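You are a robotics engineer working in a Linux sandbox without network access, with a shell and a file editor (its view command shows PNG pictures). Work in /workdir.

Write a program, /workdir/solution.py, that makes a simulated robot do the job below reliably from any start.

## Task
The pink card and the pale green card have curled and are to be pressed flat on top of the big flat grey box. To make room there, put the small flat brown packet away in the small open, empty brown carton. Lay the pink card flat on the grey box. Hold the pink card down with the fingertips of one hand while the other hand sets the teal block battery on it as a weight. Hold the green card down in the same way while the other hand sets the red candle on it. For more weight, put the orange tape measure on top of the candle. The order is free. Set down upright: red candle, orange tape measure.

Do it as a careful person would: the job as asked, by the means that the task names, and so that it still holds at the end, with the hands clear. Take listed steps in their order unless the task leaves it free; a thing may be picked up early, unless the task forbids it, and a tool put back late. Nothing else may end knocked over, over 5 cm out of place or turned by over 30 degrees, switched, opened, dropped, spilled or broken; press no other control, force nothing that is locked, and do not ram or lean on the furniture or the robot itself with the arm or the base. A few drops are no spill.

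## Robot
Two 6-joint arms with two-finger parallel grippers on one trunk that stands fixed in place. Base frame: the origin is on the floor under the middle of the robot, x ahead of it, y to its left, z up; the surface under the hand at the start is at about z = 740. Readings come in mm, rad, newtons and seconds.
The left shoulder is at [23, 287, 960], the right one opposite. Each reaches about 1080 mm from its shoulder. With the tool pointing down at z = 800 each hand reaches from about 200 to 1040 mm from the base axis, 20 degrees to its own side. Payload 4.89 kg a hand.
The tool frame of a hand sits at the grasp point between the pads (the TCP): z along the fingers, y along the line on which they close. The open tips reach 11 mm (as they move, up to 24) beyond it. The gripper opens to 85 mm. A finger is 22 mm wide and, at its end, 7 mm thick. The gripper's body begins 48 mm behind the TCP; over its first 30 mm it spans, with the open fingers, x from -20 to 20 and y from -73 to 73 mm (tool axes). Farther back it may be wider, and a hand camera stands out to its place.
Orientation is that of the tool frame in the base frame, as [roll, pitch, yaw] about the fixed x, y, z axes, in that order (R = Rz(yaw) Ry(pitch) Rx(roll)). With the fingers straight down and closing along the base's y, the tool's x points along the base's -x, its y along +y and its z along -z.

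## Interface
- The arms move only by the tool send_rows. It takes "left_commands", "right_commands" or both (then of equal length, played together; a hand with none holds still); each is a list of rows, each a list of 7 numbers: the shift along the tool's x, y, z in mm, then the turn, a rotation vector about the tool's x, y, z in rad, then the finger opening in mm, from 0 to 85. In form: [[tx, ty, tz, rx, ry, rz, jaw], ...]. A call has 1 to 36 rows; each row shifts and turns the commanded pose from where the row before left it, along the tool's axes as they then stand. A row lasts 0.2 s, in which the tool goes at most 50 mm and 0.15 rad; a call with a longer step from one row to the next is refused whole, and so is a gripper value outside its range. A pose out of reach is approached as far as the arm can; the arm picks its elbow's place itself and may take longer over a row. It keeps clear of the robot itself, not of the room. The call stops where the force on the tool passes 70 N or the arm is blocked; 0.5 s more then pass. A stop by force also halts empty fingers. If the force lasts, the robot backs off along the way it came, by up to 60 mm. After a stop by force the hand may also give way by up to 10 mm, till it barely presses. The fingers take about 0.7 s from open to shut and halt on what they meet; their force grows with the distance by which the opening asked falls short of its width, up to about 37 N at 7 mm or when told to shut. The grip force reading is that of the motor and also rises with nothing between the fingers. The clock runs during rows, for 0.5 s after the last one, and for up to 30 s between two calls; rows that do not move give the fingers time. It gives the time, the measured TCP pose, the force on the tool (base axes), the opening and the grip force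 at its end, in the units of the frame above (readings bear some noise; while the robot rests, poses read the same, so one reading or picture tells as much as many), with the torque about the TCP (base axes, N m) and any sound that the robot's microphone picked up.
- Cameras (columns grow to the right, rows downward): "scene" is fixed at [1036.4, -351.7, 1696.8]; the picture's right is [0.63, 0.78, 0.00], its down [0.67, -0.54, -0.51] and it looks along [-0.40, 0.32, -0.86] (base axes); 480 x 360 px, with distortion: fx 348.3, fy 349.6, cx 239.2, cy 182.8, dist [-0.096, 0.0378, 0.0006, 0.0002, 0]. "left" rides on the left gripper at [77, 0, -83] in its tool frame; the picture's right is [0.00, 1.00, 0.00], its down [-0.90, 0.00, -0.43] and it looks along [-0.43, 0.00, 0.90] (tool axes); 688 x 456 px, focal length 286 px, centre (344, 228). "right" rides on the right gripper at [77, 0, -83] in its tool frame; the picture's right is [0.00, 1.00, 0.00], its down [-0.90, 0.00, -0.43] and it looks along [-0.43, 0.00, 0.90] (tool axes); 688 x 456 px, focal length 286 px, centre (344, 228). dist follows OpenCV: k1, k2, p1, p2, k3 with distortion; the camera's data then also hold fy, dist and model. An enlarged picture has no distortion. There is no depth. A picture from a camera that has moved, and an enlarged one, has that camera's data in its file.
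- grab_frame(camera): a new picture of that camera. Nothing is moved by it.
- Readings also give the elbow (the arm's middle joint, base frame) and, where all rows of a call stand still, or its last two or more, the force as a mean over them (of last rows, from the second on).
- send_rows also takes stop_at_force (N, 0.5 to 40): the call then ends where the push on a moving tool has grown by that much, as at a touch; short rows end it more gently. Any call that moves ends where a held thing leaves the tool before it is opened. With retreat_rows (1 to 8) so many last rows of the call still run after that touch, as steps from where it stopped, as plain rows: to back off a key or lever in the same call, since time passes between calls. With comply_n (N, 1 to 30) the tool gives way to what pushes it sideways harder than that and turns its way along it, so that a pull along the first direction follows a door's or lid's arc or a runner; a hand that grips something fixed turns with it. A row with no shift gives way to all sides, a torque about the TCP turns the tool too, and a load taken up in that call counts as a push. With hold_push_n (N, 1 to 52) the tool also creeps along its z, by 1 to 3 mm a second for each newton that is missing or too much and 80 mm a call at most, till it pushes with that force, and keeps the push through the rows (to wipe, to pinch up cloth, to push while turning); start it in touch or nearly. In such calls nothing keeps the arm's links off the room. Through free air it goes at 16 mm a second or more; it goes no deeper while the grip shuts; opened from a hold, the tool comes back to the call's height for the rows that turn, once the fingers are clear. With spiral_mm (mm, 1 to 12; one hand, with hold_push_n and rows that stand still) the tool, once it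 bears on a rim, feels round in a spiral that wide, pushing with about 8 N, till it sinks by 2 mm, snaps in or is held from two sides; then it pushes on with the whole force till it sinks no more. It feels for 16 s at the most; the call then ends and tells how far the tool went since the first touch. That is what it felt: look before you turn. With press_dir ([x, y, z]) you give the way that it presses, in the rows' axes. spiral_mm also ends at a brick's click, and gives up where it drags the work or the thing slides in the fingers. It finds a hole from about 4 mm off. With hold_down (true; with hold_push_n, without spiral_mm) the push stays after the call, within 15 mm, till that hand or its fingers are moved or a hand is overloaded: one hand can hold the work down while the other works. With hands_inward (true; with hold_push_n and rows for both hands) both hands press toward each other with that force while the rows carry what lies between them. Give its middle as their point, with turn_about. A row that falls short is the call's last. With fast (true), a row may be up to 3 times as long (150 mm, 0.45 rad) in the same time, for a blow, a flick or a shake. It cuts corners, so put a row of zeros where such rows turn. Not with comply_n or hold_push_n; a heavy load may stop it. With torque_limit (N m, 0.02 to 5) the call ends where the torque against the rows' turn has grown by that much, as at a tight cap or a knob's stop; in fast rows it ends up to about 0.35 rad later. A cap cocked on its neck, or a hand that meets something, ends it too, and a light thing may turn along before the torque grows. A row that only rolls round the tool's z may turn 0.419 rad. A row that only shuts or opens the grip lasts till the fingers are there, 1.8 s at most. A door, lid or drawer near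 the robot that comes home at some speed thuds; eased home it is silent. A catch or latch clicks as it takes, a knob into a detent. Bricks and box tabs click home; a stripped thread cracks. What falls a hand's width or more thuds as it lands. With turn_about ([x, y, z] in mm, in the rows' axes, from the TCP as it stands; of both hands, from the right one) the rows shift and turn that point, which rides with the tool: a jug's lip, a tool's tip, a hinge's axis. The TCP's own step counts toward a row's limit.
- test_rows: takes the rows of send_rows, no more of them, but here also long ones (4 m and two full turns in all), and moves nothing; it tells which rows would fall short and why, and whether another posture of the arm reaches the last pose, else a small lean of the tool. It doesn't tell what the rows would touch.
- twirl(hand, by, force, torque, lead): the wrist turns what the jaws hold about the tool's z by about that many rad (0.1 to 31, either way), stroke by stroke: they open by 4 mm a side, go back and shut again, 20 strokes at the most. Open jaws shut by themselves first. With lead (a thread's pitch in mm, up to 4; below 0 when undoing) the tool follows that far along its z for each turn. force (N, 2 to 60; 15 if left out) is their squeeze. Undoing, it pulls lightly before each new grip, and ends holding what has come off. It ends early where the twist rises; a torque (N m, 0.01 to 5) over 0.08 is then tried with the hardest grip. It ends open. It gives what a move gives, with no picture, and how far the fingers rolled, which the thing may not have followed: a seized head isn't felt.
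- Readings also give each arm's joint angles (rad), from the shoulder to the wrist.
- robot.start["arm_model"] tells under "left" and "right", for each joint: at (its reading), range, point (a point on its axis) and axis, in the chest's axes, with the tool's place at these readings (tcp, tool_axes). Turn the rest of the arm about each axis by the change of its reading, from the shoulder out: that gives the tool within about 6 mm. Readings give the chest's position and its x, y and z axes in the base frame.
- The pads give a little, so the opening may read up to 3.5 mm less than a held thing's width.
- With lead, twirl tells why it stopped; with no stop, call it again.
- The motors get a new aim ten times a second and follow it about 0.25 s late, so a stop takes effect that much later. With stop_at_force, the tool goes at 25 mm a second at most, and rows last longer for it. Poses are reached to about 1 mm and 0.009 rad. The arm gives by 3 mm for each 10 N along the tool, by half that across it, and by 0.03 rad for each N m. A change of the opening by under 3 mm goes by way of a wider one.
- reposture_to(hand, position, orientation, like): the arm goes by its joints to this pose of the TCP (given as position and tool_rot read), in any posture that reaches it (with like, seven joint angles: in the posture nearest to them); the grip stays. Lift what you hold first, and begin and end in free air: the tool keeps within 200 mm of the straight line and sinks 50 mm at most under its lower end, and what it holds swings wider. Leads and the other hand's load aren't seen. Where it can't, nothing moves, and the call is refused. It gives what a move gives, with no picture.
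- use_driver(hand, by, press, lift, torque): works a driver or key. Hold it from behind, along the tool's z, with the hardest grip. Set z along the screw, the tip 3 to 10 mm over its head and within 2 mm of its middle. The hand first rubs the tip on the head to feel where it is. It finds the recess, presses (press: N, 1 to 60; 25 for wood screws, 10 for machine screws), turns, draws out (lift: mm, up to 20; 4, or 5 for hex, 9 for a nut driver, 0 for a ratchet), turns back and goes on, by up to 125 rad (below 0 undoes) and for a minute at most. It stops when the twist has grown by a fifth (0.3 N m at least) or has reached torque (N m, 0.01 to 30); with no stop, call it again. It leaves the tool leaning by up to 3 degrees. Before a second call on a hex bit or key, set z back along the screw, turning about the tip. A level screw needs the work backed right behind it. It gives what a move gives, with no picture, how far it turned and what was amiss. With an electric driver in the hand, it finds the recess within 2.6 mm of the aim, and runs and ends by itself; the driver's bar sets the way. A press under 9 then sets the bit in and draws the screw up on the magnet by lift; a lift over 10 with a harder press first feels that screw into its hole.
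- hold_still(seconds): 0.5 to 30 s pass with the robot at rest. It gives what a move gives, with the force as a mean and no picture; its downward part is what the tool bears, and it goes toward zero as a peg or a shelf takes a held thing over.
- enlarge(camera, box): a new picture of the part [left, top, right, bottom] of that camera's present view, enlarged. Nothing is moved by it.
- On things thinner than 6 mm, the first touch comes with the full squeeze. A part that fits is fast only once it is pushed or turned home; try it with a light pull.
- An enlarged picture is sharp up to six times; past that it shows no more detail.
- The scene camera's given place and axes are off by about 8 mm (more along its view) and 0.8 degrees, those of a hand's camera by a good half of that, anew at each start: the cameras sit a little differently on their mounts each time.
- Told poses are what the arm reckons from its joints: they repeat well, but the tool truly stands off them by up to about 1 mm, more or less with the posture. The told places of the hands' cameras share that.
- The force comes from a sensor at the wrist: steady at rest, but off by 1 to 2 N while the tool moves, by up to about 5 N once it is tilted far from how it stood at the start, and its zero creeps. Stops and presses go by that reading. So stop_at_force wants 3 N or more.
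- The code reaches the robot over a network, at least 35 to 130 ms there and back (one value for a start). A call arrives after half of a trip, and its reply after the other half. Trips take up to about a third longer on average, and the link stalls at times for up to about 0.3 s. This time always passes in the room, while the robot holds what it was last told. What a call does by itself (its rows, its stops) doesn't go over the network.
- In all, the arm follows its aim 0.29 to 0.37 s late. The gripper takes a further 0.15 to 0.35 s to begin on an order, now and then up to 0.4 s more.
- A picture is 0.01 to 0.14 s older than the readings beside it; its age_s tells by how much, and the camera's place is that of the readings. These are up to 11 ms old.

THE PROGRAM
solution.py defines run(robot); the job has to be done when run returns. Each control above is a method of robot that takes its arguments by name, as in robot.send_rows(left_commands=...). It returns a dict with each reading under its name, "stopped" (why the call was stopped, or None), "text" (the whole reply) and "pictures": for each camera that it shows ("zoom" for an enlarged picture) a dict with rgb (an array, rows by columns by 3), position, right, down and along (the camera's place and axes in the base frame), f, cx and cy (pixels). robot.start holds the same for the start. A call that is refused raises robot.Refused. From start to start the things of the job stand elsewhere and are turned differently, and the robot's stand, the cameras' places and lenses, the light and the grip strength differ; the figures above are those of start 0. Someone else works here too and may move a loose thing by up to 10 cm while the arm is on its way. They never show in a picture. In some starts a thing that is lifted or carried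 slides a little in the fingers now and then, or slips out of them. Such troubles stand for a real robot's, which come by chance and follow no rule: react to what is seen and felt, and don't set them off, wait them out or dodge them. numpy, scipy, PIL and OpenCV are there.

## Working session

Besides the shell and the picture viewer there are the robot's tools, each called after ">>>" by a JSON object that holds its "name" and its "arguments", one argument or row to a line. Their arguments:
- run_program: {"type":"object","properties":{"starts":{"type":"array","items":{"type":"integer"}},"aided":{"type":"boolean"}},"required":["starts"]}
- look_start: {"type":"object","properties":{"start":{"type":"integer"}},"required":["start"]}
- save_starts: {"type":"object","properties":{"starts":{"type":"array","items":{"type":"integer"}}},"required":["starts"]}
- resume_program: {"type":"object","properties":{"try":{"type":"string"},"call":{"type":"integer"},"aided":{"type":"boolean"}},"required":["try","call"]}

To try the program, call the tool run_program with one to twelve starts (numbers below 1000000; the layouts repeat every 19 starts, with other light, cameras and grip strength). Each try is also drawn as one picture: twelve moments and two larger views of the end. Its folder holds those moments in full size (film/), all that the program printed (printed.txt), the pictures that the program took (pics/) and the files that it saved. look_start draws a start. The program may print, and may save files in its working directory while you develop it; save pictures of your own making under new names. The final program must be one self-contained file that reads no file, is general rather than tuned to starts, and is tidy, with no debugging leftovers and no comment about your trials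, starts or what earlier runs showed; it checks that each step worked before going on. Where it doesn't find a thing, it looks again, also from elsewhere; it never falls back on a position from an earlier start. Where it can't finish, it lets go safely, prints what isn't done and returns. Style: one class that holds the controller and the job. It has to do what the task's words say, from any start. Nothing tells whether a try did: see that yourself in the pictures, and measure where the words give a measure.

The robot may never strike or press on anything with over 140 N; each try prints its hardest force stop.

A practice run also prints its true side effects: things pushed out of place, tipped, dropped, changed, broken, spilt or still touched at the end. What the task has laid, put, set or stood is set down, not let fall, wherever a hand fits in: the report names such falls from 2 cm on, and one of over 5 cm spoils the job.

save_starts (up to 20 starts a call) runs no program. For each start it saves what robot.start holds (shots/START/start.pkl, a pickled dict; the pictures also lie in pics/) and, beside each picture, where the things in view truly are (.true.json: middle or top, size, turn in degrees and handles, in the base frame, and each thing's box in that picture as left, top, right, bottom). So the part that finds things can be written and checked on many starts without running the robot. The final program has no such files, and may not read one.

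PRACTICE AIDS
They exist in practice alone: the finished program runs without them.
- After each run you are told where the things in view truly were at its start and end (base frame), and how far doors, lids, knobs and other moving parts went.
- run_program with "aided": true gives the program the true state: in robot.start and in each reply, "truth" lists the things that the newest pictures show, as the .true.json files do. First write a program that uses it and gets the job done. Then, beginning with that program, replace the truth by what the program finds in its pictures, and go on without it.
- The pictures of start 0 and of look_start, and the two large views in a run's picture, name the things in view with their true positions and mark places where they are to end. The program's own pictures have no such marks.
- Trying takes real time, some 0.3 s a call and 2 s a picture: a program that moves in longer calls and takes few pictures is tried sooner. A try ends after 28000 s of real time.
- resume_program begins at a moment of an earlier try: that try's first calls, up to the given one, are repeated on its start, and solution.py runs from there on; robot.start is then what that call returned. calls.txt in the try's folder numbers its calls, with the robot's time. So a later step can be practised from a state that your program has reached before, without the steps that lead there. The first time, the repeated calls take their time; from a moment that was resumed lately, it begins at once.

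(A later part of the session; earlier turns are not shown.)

>>> {"name": "run_program", "arguments": {
  "starts": [135,138,140,141,142,144,145,146,147,148,149,151]
}}

```text
start 135: the program ran to its end; ended at 304 s after 152 calls; force stops 0; side effects: none; picture: runs/020_start135/film.png
truly, at the start (base frame, mm): flat packet middle [670.0, 50.0, 839.0], turned -90.0 degrees; small brown carton inside top [610.0, -310.0, 744.0], turned 0.0 degrees; index card middle [485.0, -50.0, 852.0], turned 0.0 degrees; box of napkin rings middle [730.0, 50.0, 785.0], turned 0.0 degrees; teal nine volt battery middle [470.0, 410.0, 748.0], turned -90.0 degrees; green index card middle [792.0, -20.0, 830.0], turned -90.0 degrees; red pillar candle middle [714.0, 233.0, 775.0], turned -158.0 degrees; orange tape measure middle [866.0, -197.0, 774.0], turned 66.0 degrees; sewing machine hand wheel middle [665.0, 441.0, 980.0], turned to -0.0 degrees (shut 0.0, open 360.0); sewing machine winder spindle middle [640.0, 504.0, 1046.0], turned to -0.0 degrees (shut 0.0, open 360.0); sewing machine bobbin winder middle [640.0, 512.0, 1043.0], slid to 0.0 (shut 0.0, open 12.0); sewing machine stitch dial middle [587.0, 523.0, 980.0], turned to 0.0 degrees (shut 0.0, open 144.0); small brown carton left flap middle [546.0, -310.0, 885.0], turned to 100.1 degrees (shut 0.0, open 150.0); small white box front flap middle [400.0, 259.0, 864.0], turned to 92.0 degrees (shut 0.0, open 150.0); sewing machine reverse button middle [597.0, 481.0, 875.0], slid to -0.0 (shut 0.0, open 3.0); sewing machine power switch middle [622.0, 445.0, 825.0], slid to 0.0 (shut 0.0, open 14.0)
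truly, at the end (base frame, mm): flat packet middle [610.0, -297.0, 775.0], turned 180.0 degrees; small brown carton inside top [610.0, -310.0, 744.0], turned 0.0 degrees; index card middle [680.0, 77.0, 831.0], turned 30.0 degrees; box of napkin rings middle [730.0, 50.0, 785.0], turned 0.0 degrees; teal nine volt battery middle [691.0, 85.0, 841.0], turned -135.0 degrees; green index card middle [792.0, -20.0, 830.0], turned -90.0 degrees; red pillar candle middle [792.0, -9.0, 866.0], turned 26.0 degrees; orange tape measure middle [791.0, -9.0, 935.0], turned 90.0 degrees; computer tower disc tray middle [526.0, -565.0, 1064.0], slid to 0.0 (shut 0.0, open 140.0); sewing machine winder spindle middle [640.0, 504.0, 1046.0], turned to -0.0 degrees (shut 0.0, open 360.0); sewing machine bobbin winder middle [640.0, 512.0, 1043.0], slid to 0.0 (shut 0.0, open 12.0); computer tower eject button middle [469.0, -621.0, 1042.0], slid to -0.0 (shut 0.0, open 3.0); sewing machine hand wheel middle [665.0, 441.0, 980.0], turned to -0.0 degrees (shut 0.0, open 360.0); computer tower power button middle [467.0, -566.0, 920.0], slid to -0.0 (shut 0.0, open 3.0); sewing machine reverse button middle [597.0, 481.0, 875.0], slid to -0.0 (shut 0.0, open 3.0); small brown carton left flap middle [545.0, -310.0, 885.0], turned to 100.1 degrees (shut 0.0, open 150.0)
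truly, parts that move: sewing machine hand wheel turns from 0 (shut) to 360 (open) degrees: -0 at the start, -0 to -0 on the way, -0 at the end; sewing machine winder spindle turns from 0 (shut) to 360 (open) degrees: -0 at the start, -0 to -0 on the way, -0 at the end; sewing machine bobbin winder slides from 0 (shut) to 12 (open) mm: 0 at the start, 0 to 0 on the way, 0 at the end; sewing machine stitch dial turns from 0 (shut) to 144 (open) degrees: 0 at the start, 0 to 0 on the way, 0 at the end; small brown carton left flap turns from 0 (shut) to 150 (open) degrees: 100.1 at the start, 100.1 to 100.1 on the way, 100.1 at the end; small white box front flap turns from 0 (shut) to 150 (open) degrees: 92 at the start, 92 to 92 on the way, 92 at the end; sewing machine reverse button slides from 0 (shut) to 3 (open) mm: -0 at the start, -0 to -0 on the way, -0 at the end; sewing machine power switch slides from 0 (shut) to 14 (open) mm: 0 at the start, 0 to 0 on the way, 0 at the end
The job is done.

start 138: the program ran to its end; ended at 352 s after 161 calls; force stops 0; side effects: none; picture: runs/020_start138/film.png
truly, at the start (base frame, mm): flat packet middle [836.0, -5.0, 839.0], turned 177.0 degrees; small brown carton inside top [660.0, -360.0, 744.0], turned 0.0 degrees; index card middle [535.0, -100.0, 852.0], turned 0.0 degrees; box of napkin rings middle [833.0, -65.0, 785.0], turned -93.0 degrees; teal nine volt battery middle [522.0, 442.0, 748.0], turned -169.0 degrees; green index card middle [760.0, -124.0, 830.0], turned 177.0 degrees; red pillar candle middle [645.0, 254.0, 775.0], turned -129.0 degrees; orange tape measure middle [780.0, -284.0, 774.0], turned -173.0 degrees; small brown carton left flap middle [596.0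, -360.0, 885.0], turned to 100.1 degrees (shut 0.0, open 150.0); sewing machine hand wheel middle [715.0, 391.0, 980.0], turned to -0.0 degrees (shut 0.0, open 360.0); sewing machine winder spindle middle [690.0, 454.0, 1046.0], turned to -0.0 degrees (shut 0.0, open 360.0); sewing machine bobbin winder middle [690.0, 462.0, 1043.0], slid to 0.0 (shut 0.0, open 12.0); small white box front flap middle [450.0, 209.0, 864.0], turned to 92.0 degrees (shut 0.0, open 150.0); recipe tin lid middle [545.0, -100.0, 843.0], turned to -0.0 degrees (shut 0.0, open 100.0); sewing machine stitch dial middle [637.0, 473.0, 980.0], turned to 0.0 degrees (shut 0.0, open 144.0); small brown carton middle [660.0, -360.0, 790.0], turned 0.0 degrees
truly, at the end (base frame, mm): flat packet middle [660.0, -395.0, 775.0], turned 180.0 degrees; index card middle [816.0, -7.0, 831.0], turned 11.0 degrees; box of napkin rings middle [833.0, -65.0, 785.0], turned -93.0 degrees; teal nine volt battery middle [804.0, -6.0, 841.0], turned 146.0 degrees; green index card middle [760.0, -124.0, 830.0], turned 177.0 degrees; red pillar candle middle [747.0, -121.0, 866.0], turned 131.0 degrees; orange tape measure middle [748.0, -121.0, 935.0], turned -168.0 degrees; sewing machine stitch dial middle [637.0, 473.0, 980.0], turned to 0.0 degrees (shut 0.0, open 144.0); sewing machine winder spindle middle [690.0, 454.0, 1046.0], turned to -0.0 degrees (shut 0.0, open 360.0); sewing machine bobbin winder middle [690.0, 462.0, 1043.0], slid to 0.0 (shut 0.0, open 12.0); sewing machine hand wheel middle [715.0, 391.0, 980.0], turned to -0.0 degrees (shut 0.0, open 360.0); computer tower disc tray middle [576.0, -615.0, 1064.0], slid to 0.0 (shut 0.0, open 140.0); sewing machine start and stop button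 middle [644.0, 476.0, 875.0], slid to -0.0 (shut 0.0, open 3.0); sewing machine reverse button middle [647.0, 431.0, 875.0], slid to -0.0 (shut 0.0, open 3.0); sewing machine middle [694.0, 596.0, 908.0], turned -86.0 degrees; sewing machine plug middle [533.0, 503.0, 761.0], turned 20.0 degrees
truly, parts that move: small brown carton left flap turns from 0 (shut) to 150 (open) degrees: 100.1 at the start, 100.1 to 100.1 on the way, 100.1 at the end; sewing machine hand wheel turns from 0 (shut) to 360 (open) degrees: -0 at the start, -0 to -0 on the way, -0 at the end; sewing machine winder spindle turns from 0 (shut) to 360 (open) degrees: -0 at the start, -0 to -0 on the way, -0 at the end; sewing machine bobbin winder slides from 0 (shut) to 12 (open) mm: 0 at the start, 0 to 0 on the way, 0 at the end; small white box front flap turns from 0 (shut) to 150 (open) degrees: 92 at the start, 92 to 92 on the way, 92 at the end; recipe tin lid turns from 0 (shut) to 100 (open) degrees: -0 at the start, -0 to -0 on the way, -0 at the end; sewing machine stitch dial turns from 0 (shut) to 144 (open) degrees: 0 at the start, 0 to 0 on the way, 0 at the end; sewing machine reverse button slides from 0 (shut) to 3 (open) mm: -0 at the start, -0 to -0 on the way, -0 at the end
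The job is done.

start 140: the program ran to its end; ended at 342 s after 160 calls; force stops 0; side effects: none; picture: runs/020_start140/film.png
truly, at the start (base frame, mm): flat packet middle [755.0, 44.0, 839.0], turned 80.0 degrees; small brown carton inside top [560.0, -360.0, 744.0], turned 0.0 degrees; index card middle [435.0, -100.0, 852.0], turned 0.0 degrees; box of napkin rings middle [696.0, 55.0, 785.0], turned 170.0 degrees; teal nine volt battery middle [420.0, 360.0, 748.0], turned -90.0 degrees; green index card middle [647.0, 135.0, 830.0], turned 80.0 degrees; red pillar candle middle [573.0, 273.0, 775.0], turned 67.0 degrees; orange tape measure middle [782.0, -153.0, 774.0], turned -173.0 degrees; sewing machine hand wheel middle [615.0, 391.0, 980.0], turned to -0.0 degrees (shut 0.0, open 360.0); sewing machine winder spindle middle [590.0, 454.0, 1046.0], turned to -0.0 degrees (shut 0.0, open 360.0); sewing machine bobbin winder middle [590.0, 462.0, 1043.0], slid to 0.0 (shut 0.0, open 12.0); small brown carton left flap middle [496.0, -360.0, 885.0], turned to 100.1 degrees (shut 0.0, open 150.0); sewing machine stitch dial middle [537.0, 473.0, 980.0], turned to 0.0 degrees (shut 0.0, open 144.0); small white box front flap middle [350.0, 209.0, 864.0], turned to 92.0 degrees (shut 0.0, open 150.0); recipe tin lid middle [445.0, -100.0, 843.0], turned to -0.0 degrees (shut 0.0, open 100.0); sewing machine reverse button middle [547.0, 431.0, 875.0], slid to -0.0 (shut 0.0, open 3.0)
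truly, at the end (base frame, mm): flat packet middle [560.0, -407.0, 775.0], turned 0.0 degrees; small brown carton inside top [560.0, -360.0, 744.0], turned 0.0 degrees; index card middle [728.0, 18.0, 831.0], turned 20.0 degrees; box of napkin rings middle [696.0, 55.0, 785.0], turned 170.0 degrees; teal nine volt battery middle [739.0, 22.0, 841.0], turned -160.0 degrees; green index card middle [648.0, 135.0, 830.0], turned 80.0 degrees; red pillar candle middle [648.0, 146.0, 866.0], turned 56.0 degrees; orange tape measure middle [649.0, 146.0, 935.0], turned -145.0 degrees; sewing machine winder spindle middle [590.0, 454.0, 1046.0], turned to -0.0 degrees (shut 0.0, open 360.0); sewing machine bobbin winder middle [590.0, 462.0, 1043.0], slid to 0.0 (shut 0.0, open 12.0); computer tower disc tray middle [476.0, -615.0, 1064.0], slid to 0.0 (shut 0.0, open 140.0); computer tower eject button middle [419.0, -671.0, 1042.0], slid to -0.0 (shut 0.0, open 3.0); sewing machine hand wheel middle [615.0, 391.0, 980.0], turned to -0.0 degrees (shut 0.0, open 360.0); computer tower power button middle [417.0, -616.0, 920.0], slid to -0.0 (shut 0.0, open 3.0); small brown carton left flap middle [495.0, -360.0, 885.0], turned to 100.1 degrees (shut 0.0, open 150.0); sewing machine middle [594.0, 596.0, 908.0], turned -86.0 degrees
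truly, parts that move: sewing machine hand wheel turns from 0 (shut) to 360 (open) degrees: -0 at the start, -0 to -0 on the way, -0 at the end; sewing machine winder spindle turns from 0 (shut) to 360 (open) degrees: -0 at the start, -0 to -0 on the way, -0 at the end; sewing machine bobbin winder slides from 0 (shut) to 12 (open) mm: 0 at the start, 0 to 0 on the way, 0 at the end; small brown carton left flap turns from 0 (shut) to 150 (open) degrees: 100.1 at the start, 100.1 to 100.1 on the way, 100.1 at the end; sewing machine stitch dial turns from 0 (shut) to 144 (open) degrees: 0 at the start, 0 to 0 on the way, 0 at the end; small white box front flap turns from 0 (shut) to 150 (open) degrees: 92 at the start, 92 to 92 on the way, 92 at the end; recipe tin lid turns from 0 (shut) to 100 (open) degrees: -0 at the start, -0 to -0 on the way, -0 at the end; sewing machine reverse button slides from 0 (shut) to 3 (open) mm: -0 at the start, -0 to -0 on the way, -0 at the end
The job is done.

start 141: the program ran to its end; ended at 342 s after 155 calls; force stops 0; side effects: none; picture: runs/020_start141/film.png
truly, at the start (base frame, mm): flat packet middle [643.0, 370.0, 839.0], turned -79.0 degrees; small brown carton inside top [560.0, 40.0, 744.0], turned 0.0 degrees; index card middle [435.0, 300.0, 852.0], turned 0.0 degrees; box of napkin rings middle [702.0, 382.0, 785.0], turned 11.0 degrees; teal nine volt battery middle [420.0, 760.0, 748.0], turned -90.0 degrees; green index card middle [776.0, 325.0, 830.0], turned -79.0 degrees; red pillar candle middle [753.0, 811.0, 775.0], turned -63.0 degrees; orange tape measure middle [713.0, 152.0, 774.0], turned 11.0 degrees; small white box front flap middle [350.0, 609.0, 864.0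], turned to 92.0 degrees (shut 0.0, open 150.0); small brown carton left flap middle [496.0, 40.0, 885.0], turned to 100.1 degrees (shut 0.0, open 150.0); sewing machine hand wheel middle [615.0, 791.0, 980.0], turned to -0.0 degrees (shut 0.0, open 360.0); computer tower disc tray middle [476.0, -215.0, 1064.0], slid to 0.0 (shut 0.0, open 140.0); sewing machine winder spindle middle [590.0, 854.0, 1046.0], turned to -0.0 degrees (shut 0.0, open 360.0); sewing machine bobbin winder middle [590.0, 862.0, 1043.0], slid to 0.0 (shut 0.0, open 12.0); sewing machine stitch dial middle [537.0, 873.0, 980.0], turned to 0.0 degrees (shut 0.0, open 144.0); small white box middle [395.0, 615.0, 782.0], turned -82.0 degrees
truly, at the end (base frame, mm): flat packet middle [560.0, 37.0, 775.0], turned 180.0 degrees; small brown carton inside top [560.0, 40.0, 744.0], turned 0.0 degrees; index card middle [642.0, 364.0, 831.0], turned -14.0 degrees; box of napkin rings middle [702.0, 382.0, 785.0], turned 11.0 degrees; teal nine volt battery middle [654.0, 360.0, 841.0], turned 165.0 degrees; green index card middle [776.0, 325.0, 830.0], turned -79.0 degrees; red pillar candle middle [773.0, 339.0, 866.0], turned 98.0 degrees; orange tape measure middle [773.0, 338.0, 935.0], turned 26.0 degrees; small white box front flap middle [350.0, 609.0, 864.0], turned to 92.0 degrees (shut 0.0, open 150.0); sewing machine hand wheel middle [615.0, 791.0, 980.0], turned to -0.0 degrees (shut 0.0, open 360.0); computer tower middle [627.0, -212.0, 928.0], turned -89.0 degrees
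truly, parts that move: small white box front flap turns from 0 (shut) to 150 (open) degrees: 92 at the start, 92 to 92 on the way, 92 at the end; small brown carton left flap turns from 0 (shut) to 150 (open) degrees: 100.1 at the start, 100.1 to 100.1 on the way, 100.1 at the end; sewing machine hand wheel turns from 0 (shut) to 360 (open) degrees: -0 at the start, -0 to -0 on the way, -0 at the end; computer tower disc tray slides from 0 (shut) to 140 (open) mm: 0 at the start, 0 to 0 on the way, 0 at the end; sewing machine winder spindle turns from 0 (shut) to 360 (open) degrees: -0 at the start, -0 to -0 on the way, -0 at the end; sewing machine bobbin winder slides from 0 (shut) to 12 (open) mm: 0 at the start, 0 to 0 on the way, 0 at the end; sewing machine stitch dial turns from 0 (shut) to 144 (open) degrees: 0 at the start, 0 to 0 on the way, 0 at the end; computer tower power button slides from 0 (shut) to 3 (open) mm: -0 at the start, -0 to -0 on the way, -0 at the end
The job is done.

start 142: the program ran to its end; ended at 304 s after 150 calls; force stops 0; side effects: none; picture: runs/020_start142/film.png
truly, at the start (base frame, mm): flat packet middle [693.0, 25.0, 839.0], turned -91.0 degrees; small brown carton inside top [610.0, -410.0, 744.0], turned 0.0 degrees; index card middle [485.0, -150.0, 852.0], turned 0.0 degrees; box of napkin rings middle [753.0, 25.0, 785.0], turned -1.0 degrees; teal nine volt battery middle [470.0, 310.0, 748.0], turned -90.0 degrees; green index card middle [814.0, -46.0, 830.0], turned -91.0 degrees; red pillar candle middle [530.0, 45.0, 775.0], turned 2.0 degrees; orange tape measure middle [822.0, -297.0, 774.0], turned 72.0 degrees; sewing machine hand wheel middle [665.0, 341.0, 980.0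], turned to -0.0 degrees (shut 0.0, open 360.0); sewing machine winder spindle middle [640.0, 404.0, 1046.0], turned to -0.0 degrees (shut 0.0, open 360.0); sewing machine bobbin winder middle [640.0, 412.0, 1043.0], slid to 0.0 (shut 0.0, open 12.0); sewing machine stitch dial middle [587.0, 423.0, 980.0], turned to 0.0 degrees (shut 0.0, open 144.0); sewing machine reverse button middle [597.0, 381.0, 875.0], slid to -0.0 (shut 0.0, open 3.0); sewing machine power switch middle [622.0, 345.0, 825.0], slid to 0.0 (shut 0.0, open 14.0); sewing machine start and stop button middle [594.0, 426.0, 875.0], slid to -0.0 (shut 0.0, open 3.0); small white box front flap middle [400.0, 159.0, 864.0], turned to 92.0 degrees (shut 0.0, open 150.0)
truly, at the end (base frame, mm): flat packet middle [610.0, -443.0, 775.0], turned 180.0 degrees; small brown carton inside top [610.0, -410.0, 744.0], turned 0.0 degrees; index card middle [686.0, 27.0, 831.0], turned 38.0 degrees; box of napkin rings middle [753.0, 25.0, 785.0], turned -1.0 degrees; teal nine volt battery middle [695.0, 37.0, 841.0], turned -141.0 degrees; green index card middle [814.0, -45.0, 830.0], turned -91.0 degrees; red pillar candle middle [813.0, -34.0, 866.0], turned 136.0 degrees; orange tape measure middle [813.0, -34.0, 935.0], turned 89.0 degrees; sewing machine winder spindle middle [640.0, 404.0, 1046.0], turned to -0.0 degrees (shut 0.0, open 360.0); sewing machine bobbin winder middle [640.0, 412.0, 1043.0], slid to 0.0 (shut 0.0, open 12.0); computer tower disc tray middle [526.0, -665.0, 1064.0], slid to 0.0 (shut 0.0, open 140.0); computer tower eject button middle [469.0, -721.0, 1042.0], slid to -0.0 (shut 0.0, open 3.0); sewing machine hand wheel middle [665.0, 341.0, 980.0], turned to -0.0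 degrees (shut 0.0, open 360.0); small brown carton left flap middle [546.0, -410.0, 885.0], turned to 100.1 degrees (shut 0.0, open 150.0); computer tower power button middle [467.0, -666.0, 920.0], slid to -0.0 (shut 0.0, open 3.0); sewing machine middle [644.0, 546.0, 908.0], turned -86.0 degrees
truly, parts that move: sewing machine hand wheel turns from 0 (shut) to 360 (open) degrees: -0 at the start, -0 to -0 on the way, -0 at the end; sewing machine winder spindle turns from 0 (shut) to 360 (open) degrees: -0 at the start, -0 to -0 on the way, -0 at the end; sewing machine bobbin winder slides from 0 (shut) to 12 (open) mm: 0 at the start, 0 to 0 on the way, 0 at the end; sewing machine stitch dial turns from 0 (shut) to 144 (open) degrees: 0 at the start, 0 to 0 on the way, 0 at the end; sewing machine reverse button slides from 0 (shut) to 3 (open) mm: -0 at the start, -0 to -0 on the way, -0 at the end; sewing machine power switch slides from 0 (shut) to 14 (open) mm: 0 at the start, 0 to 0 on the way, 0 at the end; sewing machine start and stop button slides from 0 (shut) to 3 (open) mm: -0 at the start, -0 to -0 on the way, -0 at the end; small white box front flap turns from 0 (shut) to 150 (open) degrees: 92 at the start, 92 to 92 on the way, 92 at the end
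The job is done.

start 144: the program ran to its end; ended at 406 s after 176 calls; force stops 0; side effects: none; picture: runs/020_start144/film.png
truly, at the start (base frame, mm): flat packet middle [813.0, 127.0, 839.0], turned -94.0 degrees; small brown carton inside top [560.0, -360.0, 744.0], turned 0.0 degrees; index card middle [435.0, -100.0, 852.0], turned 0.0 degrees; box of napkin rings middle [873.0, 123.0, 785.0], turned -4.0 degrees; teal nine volt battery middle [420.0, 360.0, 748.0], turned -90.0 degrees; green index card middle [930.0, 49.0, 830.0], turned -94.0 degrees; red pillar candle middle [770.0, 365.0, 775.0], turned -42.0 degrees; orange tape measure middle [575.0, -163.0, 774.0], turned 159.0 degrees; sewing machine winder spindle middle [590.0, 454.0, 1046.0], turned to -0.0 degrees (shut 0.0, open 360.0); sewing machine bobbin winder middle [590.0, 462.0, 1043.0], slid to 0.0 (shut 0.0, open 12.0); sewing machine hand wheel middle [615.0, 391.0, 980.0], turned to -0.0 degrees (shut 0.0, open 360.0); small brown carton left flap middle [496.0, -360.0, 885.0], turned to 100.1 degrees (shut 0.0, open 150.0); recipe tin lid middle [445.0, -100.0, 843.0], turned to -0.0 degrees (shut 0.0, open 100.0); sewing machine power switch middle [572.0, 395.0, 825.0], slid to 0.0 (shut 0.0, open 14.0); sewing machine middle [594.0, 596.0, 908.0], turned -86.0 degrees; recipe tin middle [450.0, -100.0, 790.0], turned -90.0 degrees
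truly, at the end (base frame, mm): flat packet middle [560.0, -390.0, 775.0], turned 180.0 degrees; small brown carton inside top [560.0, -360.0, 744.0], turned 0.0 degrees; index card middle [854.0, 156.0, 831.0], turned 40.0 degrees; box of napkin rings middle [873.0, 123.0, 785.0], turned -4.0 degrees; teal nine volt battery middle [867.0, 163.0, 841.0], turned -125.0 degrees; green index card middle [930.0, 49.0, 830.0], turned -94.0 degrees; red pillar candle middle [932.0, 60.0, 866.0], turned -151.0 degrees; orange tape measure middle [930.0, 59.0, 935.0], turned -19.0 degrees; sewing machine winder spindle middle [590.0, 454.0, 1046.0], turned to -0.0 degrees (shut 0.0, open 360.0); sewing machine bobbin winder middle [590.0, 462.0, 1043.0], slid to 0.0 (shut 0.0, open 12.0); computer tower disc tray middle [476.0, -615.0, 1064.0], slid to 0.0 (shut 0.0, open 140.0); sewing machine hand wheel middle [615.0, 391.0, 980.0], turned to -0.0 degrees (shut 0.0, open 360.0); small brown carton left flap middle [495.0, -360.0, 885.0], turned to 100.1 degrees (shut 0.0, open 150.0); computer tower middle [627.0, -612.0, 928.0], turned -89.0 degrees; sewing machine middle [594.0, 596.0, 908.0], turned -86.0 degrees; sewing machine power switch middle [572.0, 395.0, 825.0], slid to 0.0 (shut 0.0, open 14.0)
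truly, parts that move: sewing machine winder spindle turns from 0 (shut) to 360 (open) degrees: -0 at the start, -0 to -0 on the way, -0 at the end; sewing machine bobbin winder slides from 0 (shut) to 12 (open) mm: 0 at the start, 0 to 0 on the way, 0 at the end; sewing machine hand wheel turns from 0 (shut) to 360 (open) degrees: -0 at the start, -0 to -0 on the way, -0 at the end; small brown carton left flap turns from 0 (shut) to 150 (open) degrees: 100.1 at the start, 100.1 to 100.1 on the way, 100.1 at the end; recipe tin lid turns from 0 (shut) to 100 (open) degrees: -0 at the start, -0 to -0 on the way, -0 at the end; sewing machine power switch slides from 0 (shut) to 14 (open) mm: 0 at the start, 0 to 0 on the way, 0 at the end; sewing machine stitch dial turns from 0 (shut) to 144 (open) degrees: 0 at the start, 0 to 0 on the way, 0 at the end; small white box front flap turns from 0 (shut) to 150 (open) degrees: 92 at the start, 92 to 92 on the way, 92 at the end
The job is done.

start 145: the program ran to its end; ended at 462 s after 201 calls; force stops 0; side effects: none; picture: runs/020_start145/film.png
truly, at the start (base frame, mm): flat packet middle [662.0, 76.0, 839.0], turned -174.0 degrees; small brown carton inside top [560.0, -360.0, 744.0], turned 0.0 degrees; index card middle [435.0, -100.0, 852.0], turned 0.0 degrees; box of napkin rings middle [668.0, 16.0, 785.0], turned -84.0 degrees; teal nine volt battery middle [420.0, 360.0, 748.0], turned -90.0 degrees; green index card middle [605.0, -53.0, 830.0], turned -174.0 degrees; red pillar candle middle [769.0, 356.0, 775.0], turned 140.0 degrees; orange tape measure middle [566.0, -199.0, 774.0], turned -162.0 degrees; sewing machine winder spindle middle [590.0, 454.0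, 1046.0], turned to -0.0 degrees (shut 0.0, open 360.0); sewing machine hand wheel middle [615.0, 391.0, 980.0], turned to -0.0 degrees (shut 0.0, open 360.0); sewing machine bobbin winder middle [590.0, 462.0, 1043.0], slid to 0.0 (shut 0.0, open 12.0); sewing machine stitch dial middle [537.0, 473.0, 980.0], turned to 0.0 degrees (shut 0.0, open 144.0); small brown carton left flap middle [496.0, -360.0, 885.0], turned to 100.1 degrees (shut 0.0, open 150.0); sewing machine reverse button middle [547.0, 431.0, 875.0], slid to -0.0 (shut 0.0, open 3.0); recipe tin lid middle [445.0, -100.0, 843.0], turned to -0.0 degrees (shut 0.0, open 100.0); sewing machine start and stop button middle [544.0, 476.0, 875.0], slid to -0.0 (shut 0.0, open 3.0)
truly, at the end (base frame, mm): flat packet middle [560.0, -390.0, 775.0], turned 180.0 degrees; index card middle [673.0, 75.0, 831.0], turned 35.0 degrees; box of napkin rings middle [668.0, 16.0, 785.0], turned -84.0 degrees; teal nine volt battery middle [685.0, 83.0, 841.0], turned -145.0 degrees; green index card middle [606.0, -53.0, 830.0], turned -174.0 degrees; red pillar candle middle [593.0, -54.0, 866.0], turned 71.0 degrees; orange tape measure middle [596.0, -55.0, 935.0], turned -144.0 degrees; sewing machine winder spindle middle [590.0, 454.0, 1046.0], turned to -0.0 degrees (shut 0.0, open 360.0); sewing machine bobbin winder middle [590.0, 462.0, 1043.0], slid to 0.0 (shut 0.0, open 12.0); computer tower disc tray middle [476.0, -615.0, 1064.0], slid to 0.0 (shut 0.0, open 140.0); sewing machine hand wheel middle [615.0, 391.0, 980.0], turned to -0.0 degrees (shut 0.0, open 360.0); computer tower eject button middle [419.0, -671.0, 1042.0], slid to -0.0 (shut 0.0, open 3.0); sewing machine middle [594.0, 596.0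, 908.0], turned -86.0 degrees; computer tower power button middle [417.0, -616.0, 920.0], slid to -0.0 (shut 0.0, open 3.0); sewing machine power switch middle [572.0, 395.0, 825.0], slid to 0.0 (shut 0.0, open 14.0); small white box front flap middle [350.0, 209.0, 864.0], turned to 92.0 degrees (shut 0.0, open 150.0)
truly, parts that move: sewing machine winder spindle turns from 0 (shut) to 360 (open) degrees: -0 at the start, -0 to -0 on the way, -0 at the end; sewing machine hand wheel turns from 0 (shut) to 360 (open) degrees: -0 at the start, -0 to -0 on the way, -0 at the end; sewing machine bobbin winder slides from 0 (shut) to 12 (open) mm: 0 at the start, 0 to 0 on the way, 0 at the end; sewing machine stitch dial turns from 0 (shut) to 144 (open) degrees: 0 at the start, 0 to 0 on the way, 0 at the end; small brown carton left flap turns from 0 (shut) to 150 (open) degrees: 100.1 at the start, 100.1 to 100.1 on the way, 100.1 at the end; sewing machine reverse button slides from 0 (shut) to 3 (open) mm: -0 at the start, -0 to -0 on the way, -0 at the end; recipe tin lid turns from 0 (shut) to 100 (open) degrees: -0 at the start, -0 to -0 on the way, -0 at the end; sewing machine start and stop button slides from 0 (shut) to 3 (open) mm: -0 at the start, -0 to -0 on the way, -0 at the end
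there is no clear way for the right arm
there is no clear way for the left arm
The job is done.

start 146: the program ran to its end; ended at 389 s after 203 calls; force stops 0; side effects: none; picture: runs/020_start146/film.png
truly, at the start (base frame, mm): flat packet middle [852.0, 11.0, 839.0], turned -84.0 degrees; small brown carton inside top [760.0, -360.0, 744.0], turned 0.0 degrees; index card middle [635.0, -100.0, 852.0], turned 0.0 degrees; box of napkin rings middle [912.0, 18.0, 785.0], turned 6.0 degrees; teal nine volt battery middle [620.0, 360.0, 748.0], turned -90.0 degrees; green index card middle [982.0, -45.0, 830.0], turned -84.0 degrees; red pillar candle middle [745.0, 273.0, 775.0], turned -8.0 degrees; orange tape measure middle [903.0, -221.0, 774.0], turned -164.0 degrees; sewing machine winder spindle middle [790.0, 454.0, 1046.0], turned to -0.0 degrees (shut 0.0, open 360.0); sewing machine bobbin winder middle [790.0, 462.0, 1043.0], slid to 0.0 (shut 0.0, open 12.0); sewing machine stitch dial middle [737.0, 473.0, 980.0], turned to 0.0 degrees (shut 0.0, open 144.0); sewing machine hand wheel middle [815.0, 391.0, 980.0], turned to -0.0 degrees (shut 0.0, open 360.0); small brown carton left flap middle [696.0, -360.0, 885.0], turned to 100.1 degrees (shut 0.0, open 150.0); sewing machine reverse button middle [747.0, 431.0, 875.0], slid to -0.0 (shut 0.0, open 3.0); sewing machine start and stop button middle [744.0, 476.0, 875.0], slid to -0.0 (shut 0.0, open 3.0); sewing machine power switch middle [772.0, 395.0, 825.0], slid to 0.0 (shut 0.0, open 14.0)
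truly, at the end (base frame, mm): flat packet middle [760.0, -352.0, 775.0], turned -180.0 degrees; index card middle [860.0, 39.0, 831.0], turned 20.0 degrees; box of napkin rings middle [912.0, 18.0, 785.0], turned 6.0 degrees; teal nine volt battery middle [871.0, 42.0, 841.0], turned -160.0 degrees; green index card middle [982.0, -45.0, 830.0], turned -83.0 degrees; red pillar candle middle [980.0, -33.0, 866.0], turned -147.0 degrees; orange tape measure middle [981.0, -34.0, 935.0], turned -84.0 degrees; computer tower disc tray middle [676.0, -615.0, 1064.0], slid to 0.0 (shut 0.0, open 140.0); sewing machine winder spindle middle [790.0, 454.0, 1046.0], turned to -0.0 degrees (shut 0.0, open 360.0); sewing machine bobbin winder middle [790.0, 462.0, 1043.0], slid to 0.0 (shut 0.0, open 12.0); sewing machine stitch dial middle [737.0, 473.0, 980.0], turned to 0.0 degrees (shut 0.0, open 144.0); computer tower power button middle [617.0, -616.0, 920.0], slid to -0.0 (shut 0.0, open 3.0); sewing machine hand wheel middle [815.0, 391.0, 980.0], turned to -0.0 degrees (shut 0.0, open 360.0); small brown carton left flap middle [695.0, -360.0, 885.0], turned to 100.1 degrees (shut 0.0, open 150.0)
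truly, parts that move: sewing machine winder spindle turns from 0 (shut) to 360 (open) degrees: -0 at the start, -0 to -0 on the way, -0 at the end; sewing machine bobbin winder slides from 0 (shut) to 12 (open) mm: 0 at the start, 0 to 0 on the way, 0 at the end; sewing machine stitch dial turns from 0 (shut) to 144 (open) degrees: 0 at the start, 0 to 0 on the way, 0 at the end; sewing machine hand wheel turns from 0 (shut) to 360 (open) degrees: -0 at the start, -0 to -0 on the way, -0 at the end; small brown carton left flap turns from 0 (shut) to 150 (open) degrees: 100.1 at the start, 100.1 to 100.1 on the way, 100.1 at the end; sewing machine reverse button slides from 0 (shut) to 3 (open) mm: -0 at the start, -0 to -0 on the way, -0 at the end; sewing machine start and stop button slides from 0 (shut) to 3 (open) mm: -0 at the start, -0 to -0 on the way, -0 at the end; sewing machine power switch slides from 0 (shut) to 14 (open) mm: 0 at the start, 0 to 0 on the way, 0 at the end
the packet slipped out of the fingers
the packet cannot be found
The job is done.

start 147: the program ran to its end; ended at 399 s after 190 calls; force stops 0; side effects: none; picture: runs/020_start147/film.png
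truly, at the start (base frame, mm): flat packet middle [715.0, -270.0, 839.0], turned 99.0 degrees; small brown carton inside top [510.0, -610.0, 744.0], turned 0.0 degrees; index card middle [385.0, -350.0, 852.0], turned 0.0 degrees; box of napkin rings middle [656.0, -279.0, 785.0], turned -171.0 degrees; teal nine volt battery middle [370.0, 110.0, 748.0], turned -90.0 degrees; green index card middle [584.0, -220.0, 830.0], turned 99.0 degrees; red pillar candle middle [725.0, 139.0, 775.0], turned 151.0 degrees; orange tape measure middle [705.0, -577.0, 774.0], turned -15.0 degrees; sewing machine hand wheel middle [565.0, 141.0, 980.0], turned to -0.0 degrees (shut 0.0, open 360.0); sewing machine winder spindle middle [540.0, 204.0, 1046.0], turned to -0.0 degrees (shut 0.0, open 360.0); sewing machine bobbin winder middle [540.0, 212.0, 1043.0], slid to 0.0 (shut 0.0, open 12.0); sewing machine stitch dial middle [487.0, 223.0, 980.0], turned to 0.0 degrees (shut 0.0, open 144.0); small brown carton left flap middle [446.0, -610.0, 885.0], turned to 100.1 degrees (shut 0.0, open 150.0); sewing machine reverse button middle [497.0, 181.0, 875.0], slid to -0.0 (shut 0.0, open 3.0); small white box front flap middle [300.0, -41.0, 864.0], turned to 92.0 degrees (shut 0.0, open 150.0); monitor middle [920.0, -495.0, 930.0], turned -87.0 degrees
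truly, at the end (base frame, mm): flat packet middle [501.0, -580.0, 789.0], turned 0.0 degrees; index card middle [601.0, -334.0, 831.0], turned 5.0 degrees; box of napkin rings middle [656.0, -279.0, 785.0], turned -171.0 degrees; teal nine volt battery middle [587.0, -336.0, 841.0], turned -9.0 degrees; green index card middle [584.0, -221.0, 830.0], turned 99.0 degrees; red pillar candle middle [585.0, -229.0, 866.0], turned -174.0 degrees; orange tape measure middle [584.0, -229.0, 935.0], turned 15.0 degrees; small brown carton left flap middle [445.0, -610.0, 885.0], turned to 100.1 degrees (shut 0.0, open 150.0); recipe tin lid middle [395.0, -350.0, 843.0], turned to -0.0 degrees (shut 0.0, open 100.0); sewing machine bobbin winder middle [540.0, 212.0, 1043.0], slid to 0.0 (shut 0.0, open 12.0); sewing machine winder spindle middle [540.0, 204.0, 1046.0], turned to -0.0 degrees (shut 0.0, open 360.0); sewing machine presser foot lever middle [557.0, 544.0, 930.0], turned to 0.0 degrees (shut 0.0, open 50.0); sewing machine stitch dial middle [487.0, 223.0, 980.0], turned to 0.0 degrees (shut 0.0, open 144.0); recipe tin middle [400.0, -350.0, 790.0], turned -90.0 degrees; small brown carton middle [510.0, -610.0, 790.0], turned 0.0 degrees; green shaker bottle middle [400.0, 700.0, 931.0], turned -80.0 degrees
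truly, parts that move: sewing machine hand wheel turns from 0 (shut) to 360 (open) degrees: -0 at the start, -0 to -0 on the way, -0 at the end; sewing machine winder spindle turns from 0 (shut) to 360 (open) degrees: -0 at the start, -0 to -0 on the way, -0 at the end; sewing machine bobbin winder slides from 0 (shut) to 12 (open) mm: 0 at the start, 0 to 0 on the way, 0 at the end; sewing machine stitch dial turns from 0 (shut) to 144 (open) degrees: 0 at the start, 0 to 0 on the way, 0 at the end; small brown carton left flap turns from 0 (shut) to 150 (open) degrees: 100.1 at the start, 100.1 to 100.1 on the way, 100.1 at the end; sewing machine reverse button slides from 0 (shut) to 3 (open) mm: -0 at the start, -0 to -0 on the way, -0 at the end; small white box front flap turns from 0 (shut) to 150 (open) degrees: 92 at the start, 92 to 92 on the way, 92 at the end; recipe tin lid turns from 0 (shut) to 100 (open) degrees: -0 at the start, -0 to -0 on the way, -0 at the end
the packet slipped out of the fingers
the packet cannot be found
the pink card slipped out of the fingers
The job is done.

start 148: the program ran to its end; ended at 334 s after 158 calls; force stops 0; side effects: none; picture: runs/020_start148/film.png
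truly, at the start (base frame, mm): flat packet middle [682.0, 69.0, 839.0], turned 170.0 degrees; small brown carton inside top [560.0, -360.0, 744.0], turned 0.0 degrees; index card middle [435.0, -100.0, 852.0], turned 0.0 degrees; box of napkin rings middle [672.0, 10.0, 785.0], turned -100.0 degrees; teal nine volt battery middle [420.0, 360.0, 748.0], turned -90.0 degrees; green index card middle [593.0, -40.0, 830.0], turned 170.0 degrees; red pillar candle middle [737.0, 320.0, 775.0], turned -89.0 degrees; orange tape measure middle [848.0, -248.0, 774.0], turned -169.0 degrees; sewing machine hand wheel middle [615.0, 391.0, 980.0], turned to -0.0 degrees (shut 0.0, open 360.0); sewing machine winder spindle middle [590.0, 454.0, 1046.0], turned to -0.0 degrees (shut 0.0, open 360.0); sewing machine bobbin winder middle [590.0, 462.0, 1043.0], slid to 0.0 (shut 0.0, open 12.0); sewing machine stitch dial middle [537.0, 473.0, 980.0], turned to 0.0 degrees (shut 0.0, open 144.0); recipe tin lid middle [445.0, -100.0, 843.0], turned to -0.0 degrees (shut 0.0, open 100.0); small brown carton left flap middle [496.0, -360.0, 885.0], turned to 100.1 degrees (shut 0.0, open 150.0); sewing machine reverse button middle [547.0, 431.0, 875.0], slid to -0.0 (shut 0.0, open 3.0); sewing machine power switch middle [572.0, 395.0, 825.0], slid to 0.0 (shut 0.0, open 14.0)
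truly, at the end (base frame, mm): flat packet middle [560.0, -391.0, 775.0], turned 180.0 degrees; index card middle [719.0, 65.0, 831.0], turned 37.0 degrees; box of napkin rings middle [672.0, 10.0, 785.0], turned -100.0 degrees; teal nine volt battery middle [728.0, 73.0, 841.0], turned -142.0 degrees; green index card middle [593.0, -40.0, 830.0], turned 171.0 degrees; red pillar candle middle [601.0, -41.0, 866.0], turned -23.0 degrees; orange tape measure middle [600.0, -42.0, 935.0], turned -145.0 degrees; sewing machine winder spindle middle [590.0, 454.0, 1046.0], turned to -0.0 degrees (shut 0.0, open 360.0); sewing machine bobbin winder middle [590.0, 462.0, 1043.0], slid to 0.0 (shut 0.0, open 12.0); computer tower disc tray middle [476.0, -615.0, 1064.0], slid to 0.0 (shut 0.0, open 140.0); computer tower eject button middle [419.0, -671.0, 1042.0], slid to -0.0 (shut 0.0, open 3.0); sewing machine hand wheel middle [615.0, 391.0, 980.0], turned to -0.0 degrees (shut 0.0, open 360.0); computer tower power button middle [417.0, -616.0, 920.0], slid to -0.0 (shut 0.0, open 3.0); sewing machine reverse button middle [547.0, 431.0, 875.0], slid to -0.0 (shut 0.0, open 3.0); small brown carton left flap middle [495.0, -360.0, 885.0], turned to 100.1 degrees (shut 0.0, open 150.0); sewing machine middle [594.0, 596.0, 908.0], turned -86.0 degrees
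truly, parts that move: sewing machine hand wheel turns from 0 (shut) to 360 (open) degrees: -0 at the start, -0 to -0 on the way, -0 at the end; sewing machine winder spindle turns from 0 (shut) to 360 (open) degrees: -0 at the start, -0 to -0 on the way, -0 at the end; sewing machine bobbin winder slides from 0 (shut) to 12 (open) mm: 0 at the start, 0 to 0 on the way, 0 at the end; sewing machine stitch dial turns from 0 (shut) to 144 (open) degrees: 0 at the start, 0 to 0 on the way, 0 at the end; recipe tin lid turns from 0 (shut) to 100 (open) degrees: -0 at the start, -0 to -0 on the way, -0 at the end; small brown carton left flap turns from 0 (shut) to 150 (open) degrees: 100.1 at the start, 100.1 to 100.1 on the way, 100.1 at the end; sewing machine reverse button slides from 0 (shut) to 3 (open) mm: -0 at the start, -0 to -0 on the way, -0 at the end; sewing machine power switch slides from 0 (shut) to 14 (open) mm: 0 at the start, 0 to 0 on the way, 0 at the end
The job is done.

start 149: the program ran to its end; ended at 405 s after 191 calls; force stops 0; side effects: none; picture: runs/020_start149/film.png
truly, at the start (base frame, mm): flat packet middle [810.0, 52.0, 839.0], turned 87.0 degrees; small brown carton inside top [510.0, -410.0, 744.0], turned 0.0 degrees; index card middle [385.0, -150.0, 852.0], turned 0.0 degrees; box of napkin rings middle [750.0, 55.0, 785.0], turned 177.0 degrees; teal nine volt battery middle [370.0, 310.0, 748.0], turned -90.0 degrees; green index card middle [692.0, 128.0, 830.0], turned 87.0 degrees; red pillar candle middle [632.0, 265.0, 775.0], turned 156.0 degrees; orange tape measure middle [525.0, -167.0, 774.0], turned -84.0 degrees; sewing machine hand wheel middle [565.0, 341.0, 980.0], turned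 to -0.0 degrees (shut 0.0, open 360.0); sewing machine winder spindle middle [540.0, 404.0, 1046.0], turned to -0.0 degrees (shut 0.0, open 360.0); sewing machine bobbin winder middle [540.0, 412.0, 1043.0], slid to 0.0 (shut 0.0, open 12.0); sewing machine stitch dial middle [487.0, 423.0, 980.0], turned to 0.0 degrees (shut 0.0, open 144.0); sewing machine power switch middle [522.0, 345.0, 825.0], slid to 0.0 (shut 0.0, open 14.0); sewing machine middle [544.0, 546.0, 908.0], turned -86.0 degrees; monitor middle [920.0, -295.0, 930.0], turned -87.0 degrees; small brown carton left flap middle [446.0, -410.0, 885.0], turned to 100.1 degrees (shut 0.0, open 150.0)
truly, at the end (base frame, mm): flat packet middle [510.0, -462.0, 775.0], turned 0.0 degrees; small brown carton inside top [510.0, -410.0, 744.0], turned 0.0 degrees; index card middle [686.0, 2.0, 831.0], turned -22.0 degrees; box of napkin rings middle [750.0, 55.0, 785.0], turned 177.0 degrees; teal nine volt battery middle [696.0, -5.0, 841.0], turned 173.0 degrees; green index card middle [692.0, 128.0, 830.0], turned 87.0 degrees; red pillar candle middle [690.0, 140.0, 866.0], turned 123.0 degrees; orange tape measure middle [690.0, 139.0, 935.0], turned -62.0 degrees; sewing machine winder spindle middle [540.0, 404.0, 1046.0], turned to -0.0 degrees (shut 0.0, open 360.0); sewing machine bobbin winder middle [540.0, 412.0, 1043.0], slid to 0.0 (shut 0.0, open 12.0); computer tower disc tray middle [426.0, -665.0, 1064.0], slid to 0.0 (shut 0.0, open 140.0); sewing machine stitch dial middle [487.0, 423.0, 980.0], turned to 0.0 degrees (shut 0.0, open 144.0); sewing machine hand wheel middle [565.0, 341.0, 980.0], turned to -0.0 degrees (shut 0.0, open 360.0); small brown carton left flap middle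 [445.0, -410.0, 885.0], turned to 100.1 degrees (shut 0.0, open 150.0); sewing machine middle [544.0, 546.0, 908.0], turned -86.0 degrees; computer tower middle [577.0, -662.0, 928.0], turned -89.0 degrees
truly, parts that move: sewing machine hand wheel turns from 0 (shut) to 360 (open) degrees: -0 at the start, -0 to -0 on the way, -0 at the end; sewing machine winder spindle turns from 0 (shut) to 360 (open) degrees: -0 at the start, -0 to -0 on the way, -0 at the end; sewing machine bobbin winder slides from 0 (shut) to 12 (open) mm: 0 at the start, 0 to 0 on the way, 0 at the end; sewing machine stitch dial turns from 0 (shut) to 144 (open) degrees: 0 at the start, 0 to 0 on the way, 0 at the end; sewing machine power switch slides from 0 (shut) to 14 (open) mm: 0 at the start, 0 to 0 on the way, 0 at the end; small brown carton left flap turns from 0 (shut) to 150 (open) degrees: 100.1 at the start, 100.1 to 100.1 on the way, 100.1 at the end; sewing machine reverse button slides from 0 (shut) to 3 (open) mm: -0 at the start, -0 to -0 on the way, -0 at the end; computer tower disc tray slides from 0 (shut) to 140 (open) mm: 0 at the start, 0 to 0 on the way, 0 at the end
the packet slipped out of the fingers
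the packet cannot be found
The job is done.

start 151: the program ran to its end; ended at 598 s after 251 calls; force stops 0; side effects: sewer plug tipped; sewer cord on the floor; sewer plug was pushed out of place; sewer cord was pushed out of place; picture: runs/020_start151/film.png
truly, at the start (base frame, mm): flat packet middle [672.0, 84.0, 839.0], turned 179.0 degrees; small brown carton inside top [560.0, -360.0, 744.0], turned 0.0 degrees; index card middle [435.0, -100.0, 852.0], turned 0.0 degrees; box of napkin rings middle [671.0, 24.0, 785.0], turned -91.0 degrees; teal nine volt battery middle [424.0, 365.0, 748.0], turned -84.0 degrees; green index card middle [600.0, -37.0, 830.0], turned 179.0 degrees; red pillar candle middle [681.0, 258.0, 775.0], turned -37.0 degrees; orange tape measure middle [704.0, -231.0, 774.0], turned -99.0 degrees; sewing machine winder spindle middle [590.0, 454.0, 1046.0], turned to -0.0 degrees (shut 0.0, open 360.0); sewing machine hand wheel middle [615.0, 391.0, 980.0], turned to -0.0 degrees (shut 0.0, open 360.0); sewing machine bobbin winder middle [590.0, 462.0, 1043.0], slid to 0.0 (shut 0.0, open 12.0); small brown carton left flap middle [496.0, -360.0, 885.0], turned to 100.1 degrees (shut 0.0, open 150.0); sewing machine stitch dial middle [537.0, 473.0, 980.0], turned to 0.0 degrees (shut 0.0, open 144.0); recipe tin lid middle [445.0, -100.0, 843.0], turned to -0.0 degrees (shut 0.0, open 100.0); small white box front flap middle [350.0, 209.0, 864.0], turned to 92.0 degrees (shut 0.0, open 150.0); sewing machine reverse button middle [547.0, 431.0, 875.0], slid to -0.0 (shut 0.0, open 3.0)
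truly, at the end (base frame, mm): flat packet middle [544.0, -404.0, 796.0], turned 161.0 degrees; small brown carton inside top [560.0, -360.0, 744.0], turned 0.0 degrees; index card middle [672.0, 74.0, 831.0], turned 29.0 degrees; box of napkin rings middle [671.0, 24.0, 785.0], turned -91.0 degrees; teal nine volt battery middle [684.0, 81.0, 841.0], turned 14.0 degrees; green index card middle [679.0, -68.0, 830.0], turned 178.0 degrees; red pillar candle middle [664.0, -65.0, 866.0], turned -129.0 degrees; orange tape measure middle [664.0, -65.0, 935.0], turned -92.0 degrees; sewing machine winder spindle middle [590.0, 454.0, 1046.0], turned to -0.0 degrees (shut 0.0, open 360.0); sewing machine bobbin winder middle [590.0, 462.0, 1043.0], slid to 0.0 (shut 0.0, open 12.0); sewing machine hand wheel middle [615.0, 391.0, 980.0], turned to -0.0 degrees (shut 0.0, open 360.0); computer tower power button middle [417.0, -616.0, 920.0], slid to -0.0 (shut 0.0, open 3.0); small brown carton left flap middle [495.0, -360.0, 885.0], turned to 100.1 degrees (shut 0.0, open 150.0); computer tower middle [627.0, -612.0, 928.0], turned -89.0 degrees; sewing machine middle [594.0, 596.0, 908.0], turned -86.0 degrees
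truly, parts that move: sewing machine winder spindle turns from 0 (shut) to 360 (open) degrees: -0 at the start, -0 to -0 on the way, -0 at the end; sewing machine hand wheel turns from 0 (shut) to 360 (open) degrees: -0 at the start, -0 to -0 on the way, -0 at the end; sewing machine bobbin winder slides from 0 (shut) to 12 (open) mm: 0 at the start, 0 to 0 on the way, 0 at the end; small brown carton left flap turns from 0 (shut) to 150 (open) degrees: 100.1 at the start, 100.1 to 100.1 on the way, 100.1 at the end; sewing machine stitch dial turns from 0 (shut) to 144 (open) degrees: 0 at the start, 0 to 0 on the way, 0 at the end; recipe tin lid turns from 0 (shut) to 100 (open) degrees: -0 at the start, -0 to -0 on the way, -0 at the end; small white box front flap turns from 0 (shut) to 150 (open) degrees: 92 at the start, 92 to 92 on the way, 92 at the end; sewing machine reverse button slides from 0 (shut) to 3 (open) mm: -0 at the start, -0 to -0 on the way, -0 at the end
the packet slipped out of the fingers
the battery slipped out of the fingers
the green card was not under the fingertips
The job is done.
```

```bash
cd /workdir; ls runs | tail -15; ls runs/020_start151 runs/020_start151/film | head -60; cat runs/020_start151/printed.txt; wc -l dev/core.py
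```

```text
019_start128
019_start130
019_start131
020_start135
020_start138
020_start140
020_start141
020_start142
020_start144
020_start145
020_start146
020_start147
020_start148
020_start149
020_start151
runs/020_start151:
calls.txt
film
film.png
log.txt
pics
printed.txt
solution.py
state33.pkl
texts.txt

runs/020_start151/film:
00_0s.png
01_18s.png
02_69s.png
03_93s.png
04_116s.png
05_149s.png
06_207s.png
07_256s.png
08_325s.png
09_417s.png
10_517s.png
11_598s.png
the packet slipped out of the fingers
the battery slipped out of the fingers
the green card was not under the fingertips
The job is done.
1821 dev/core.py
```

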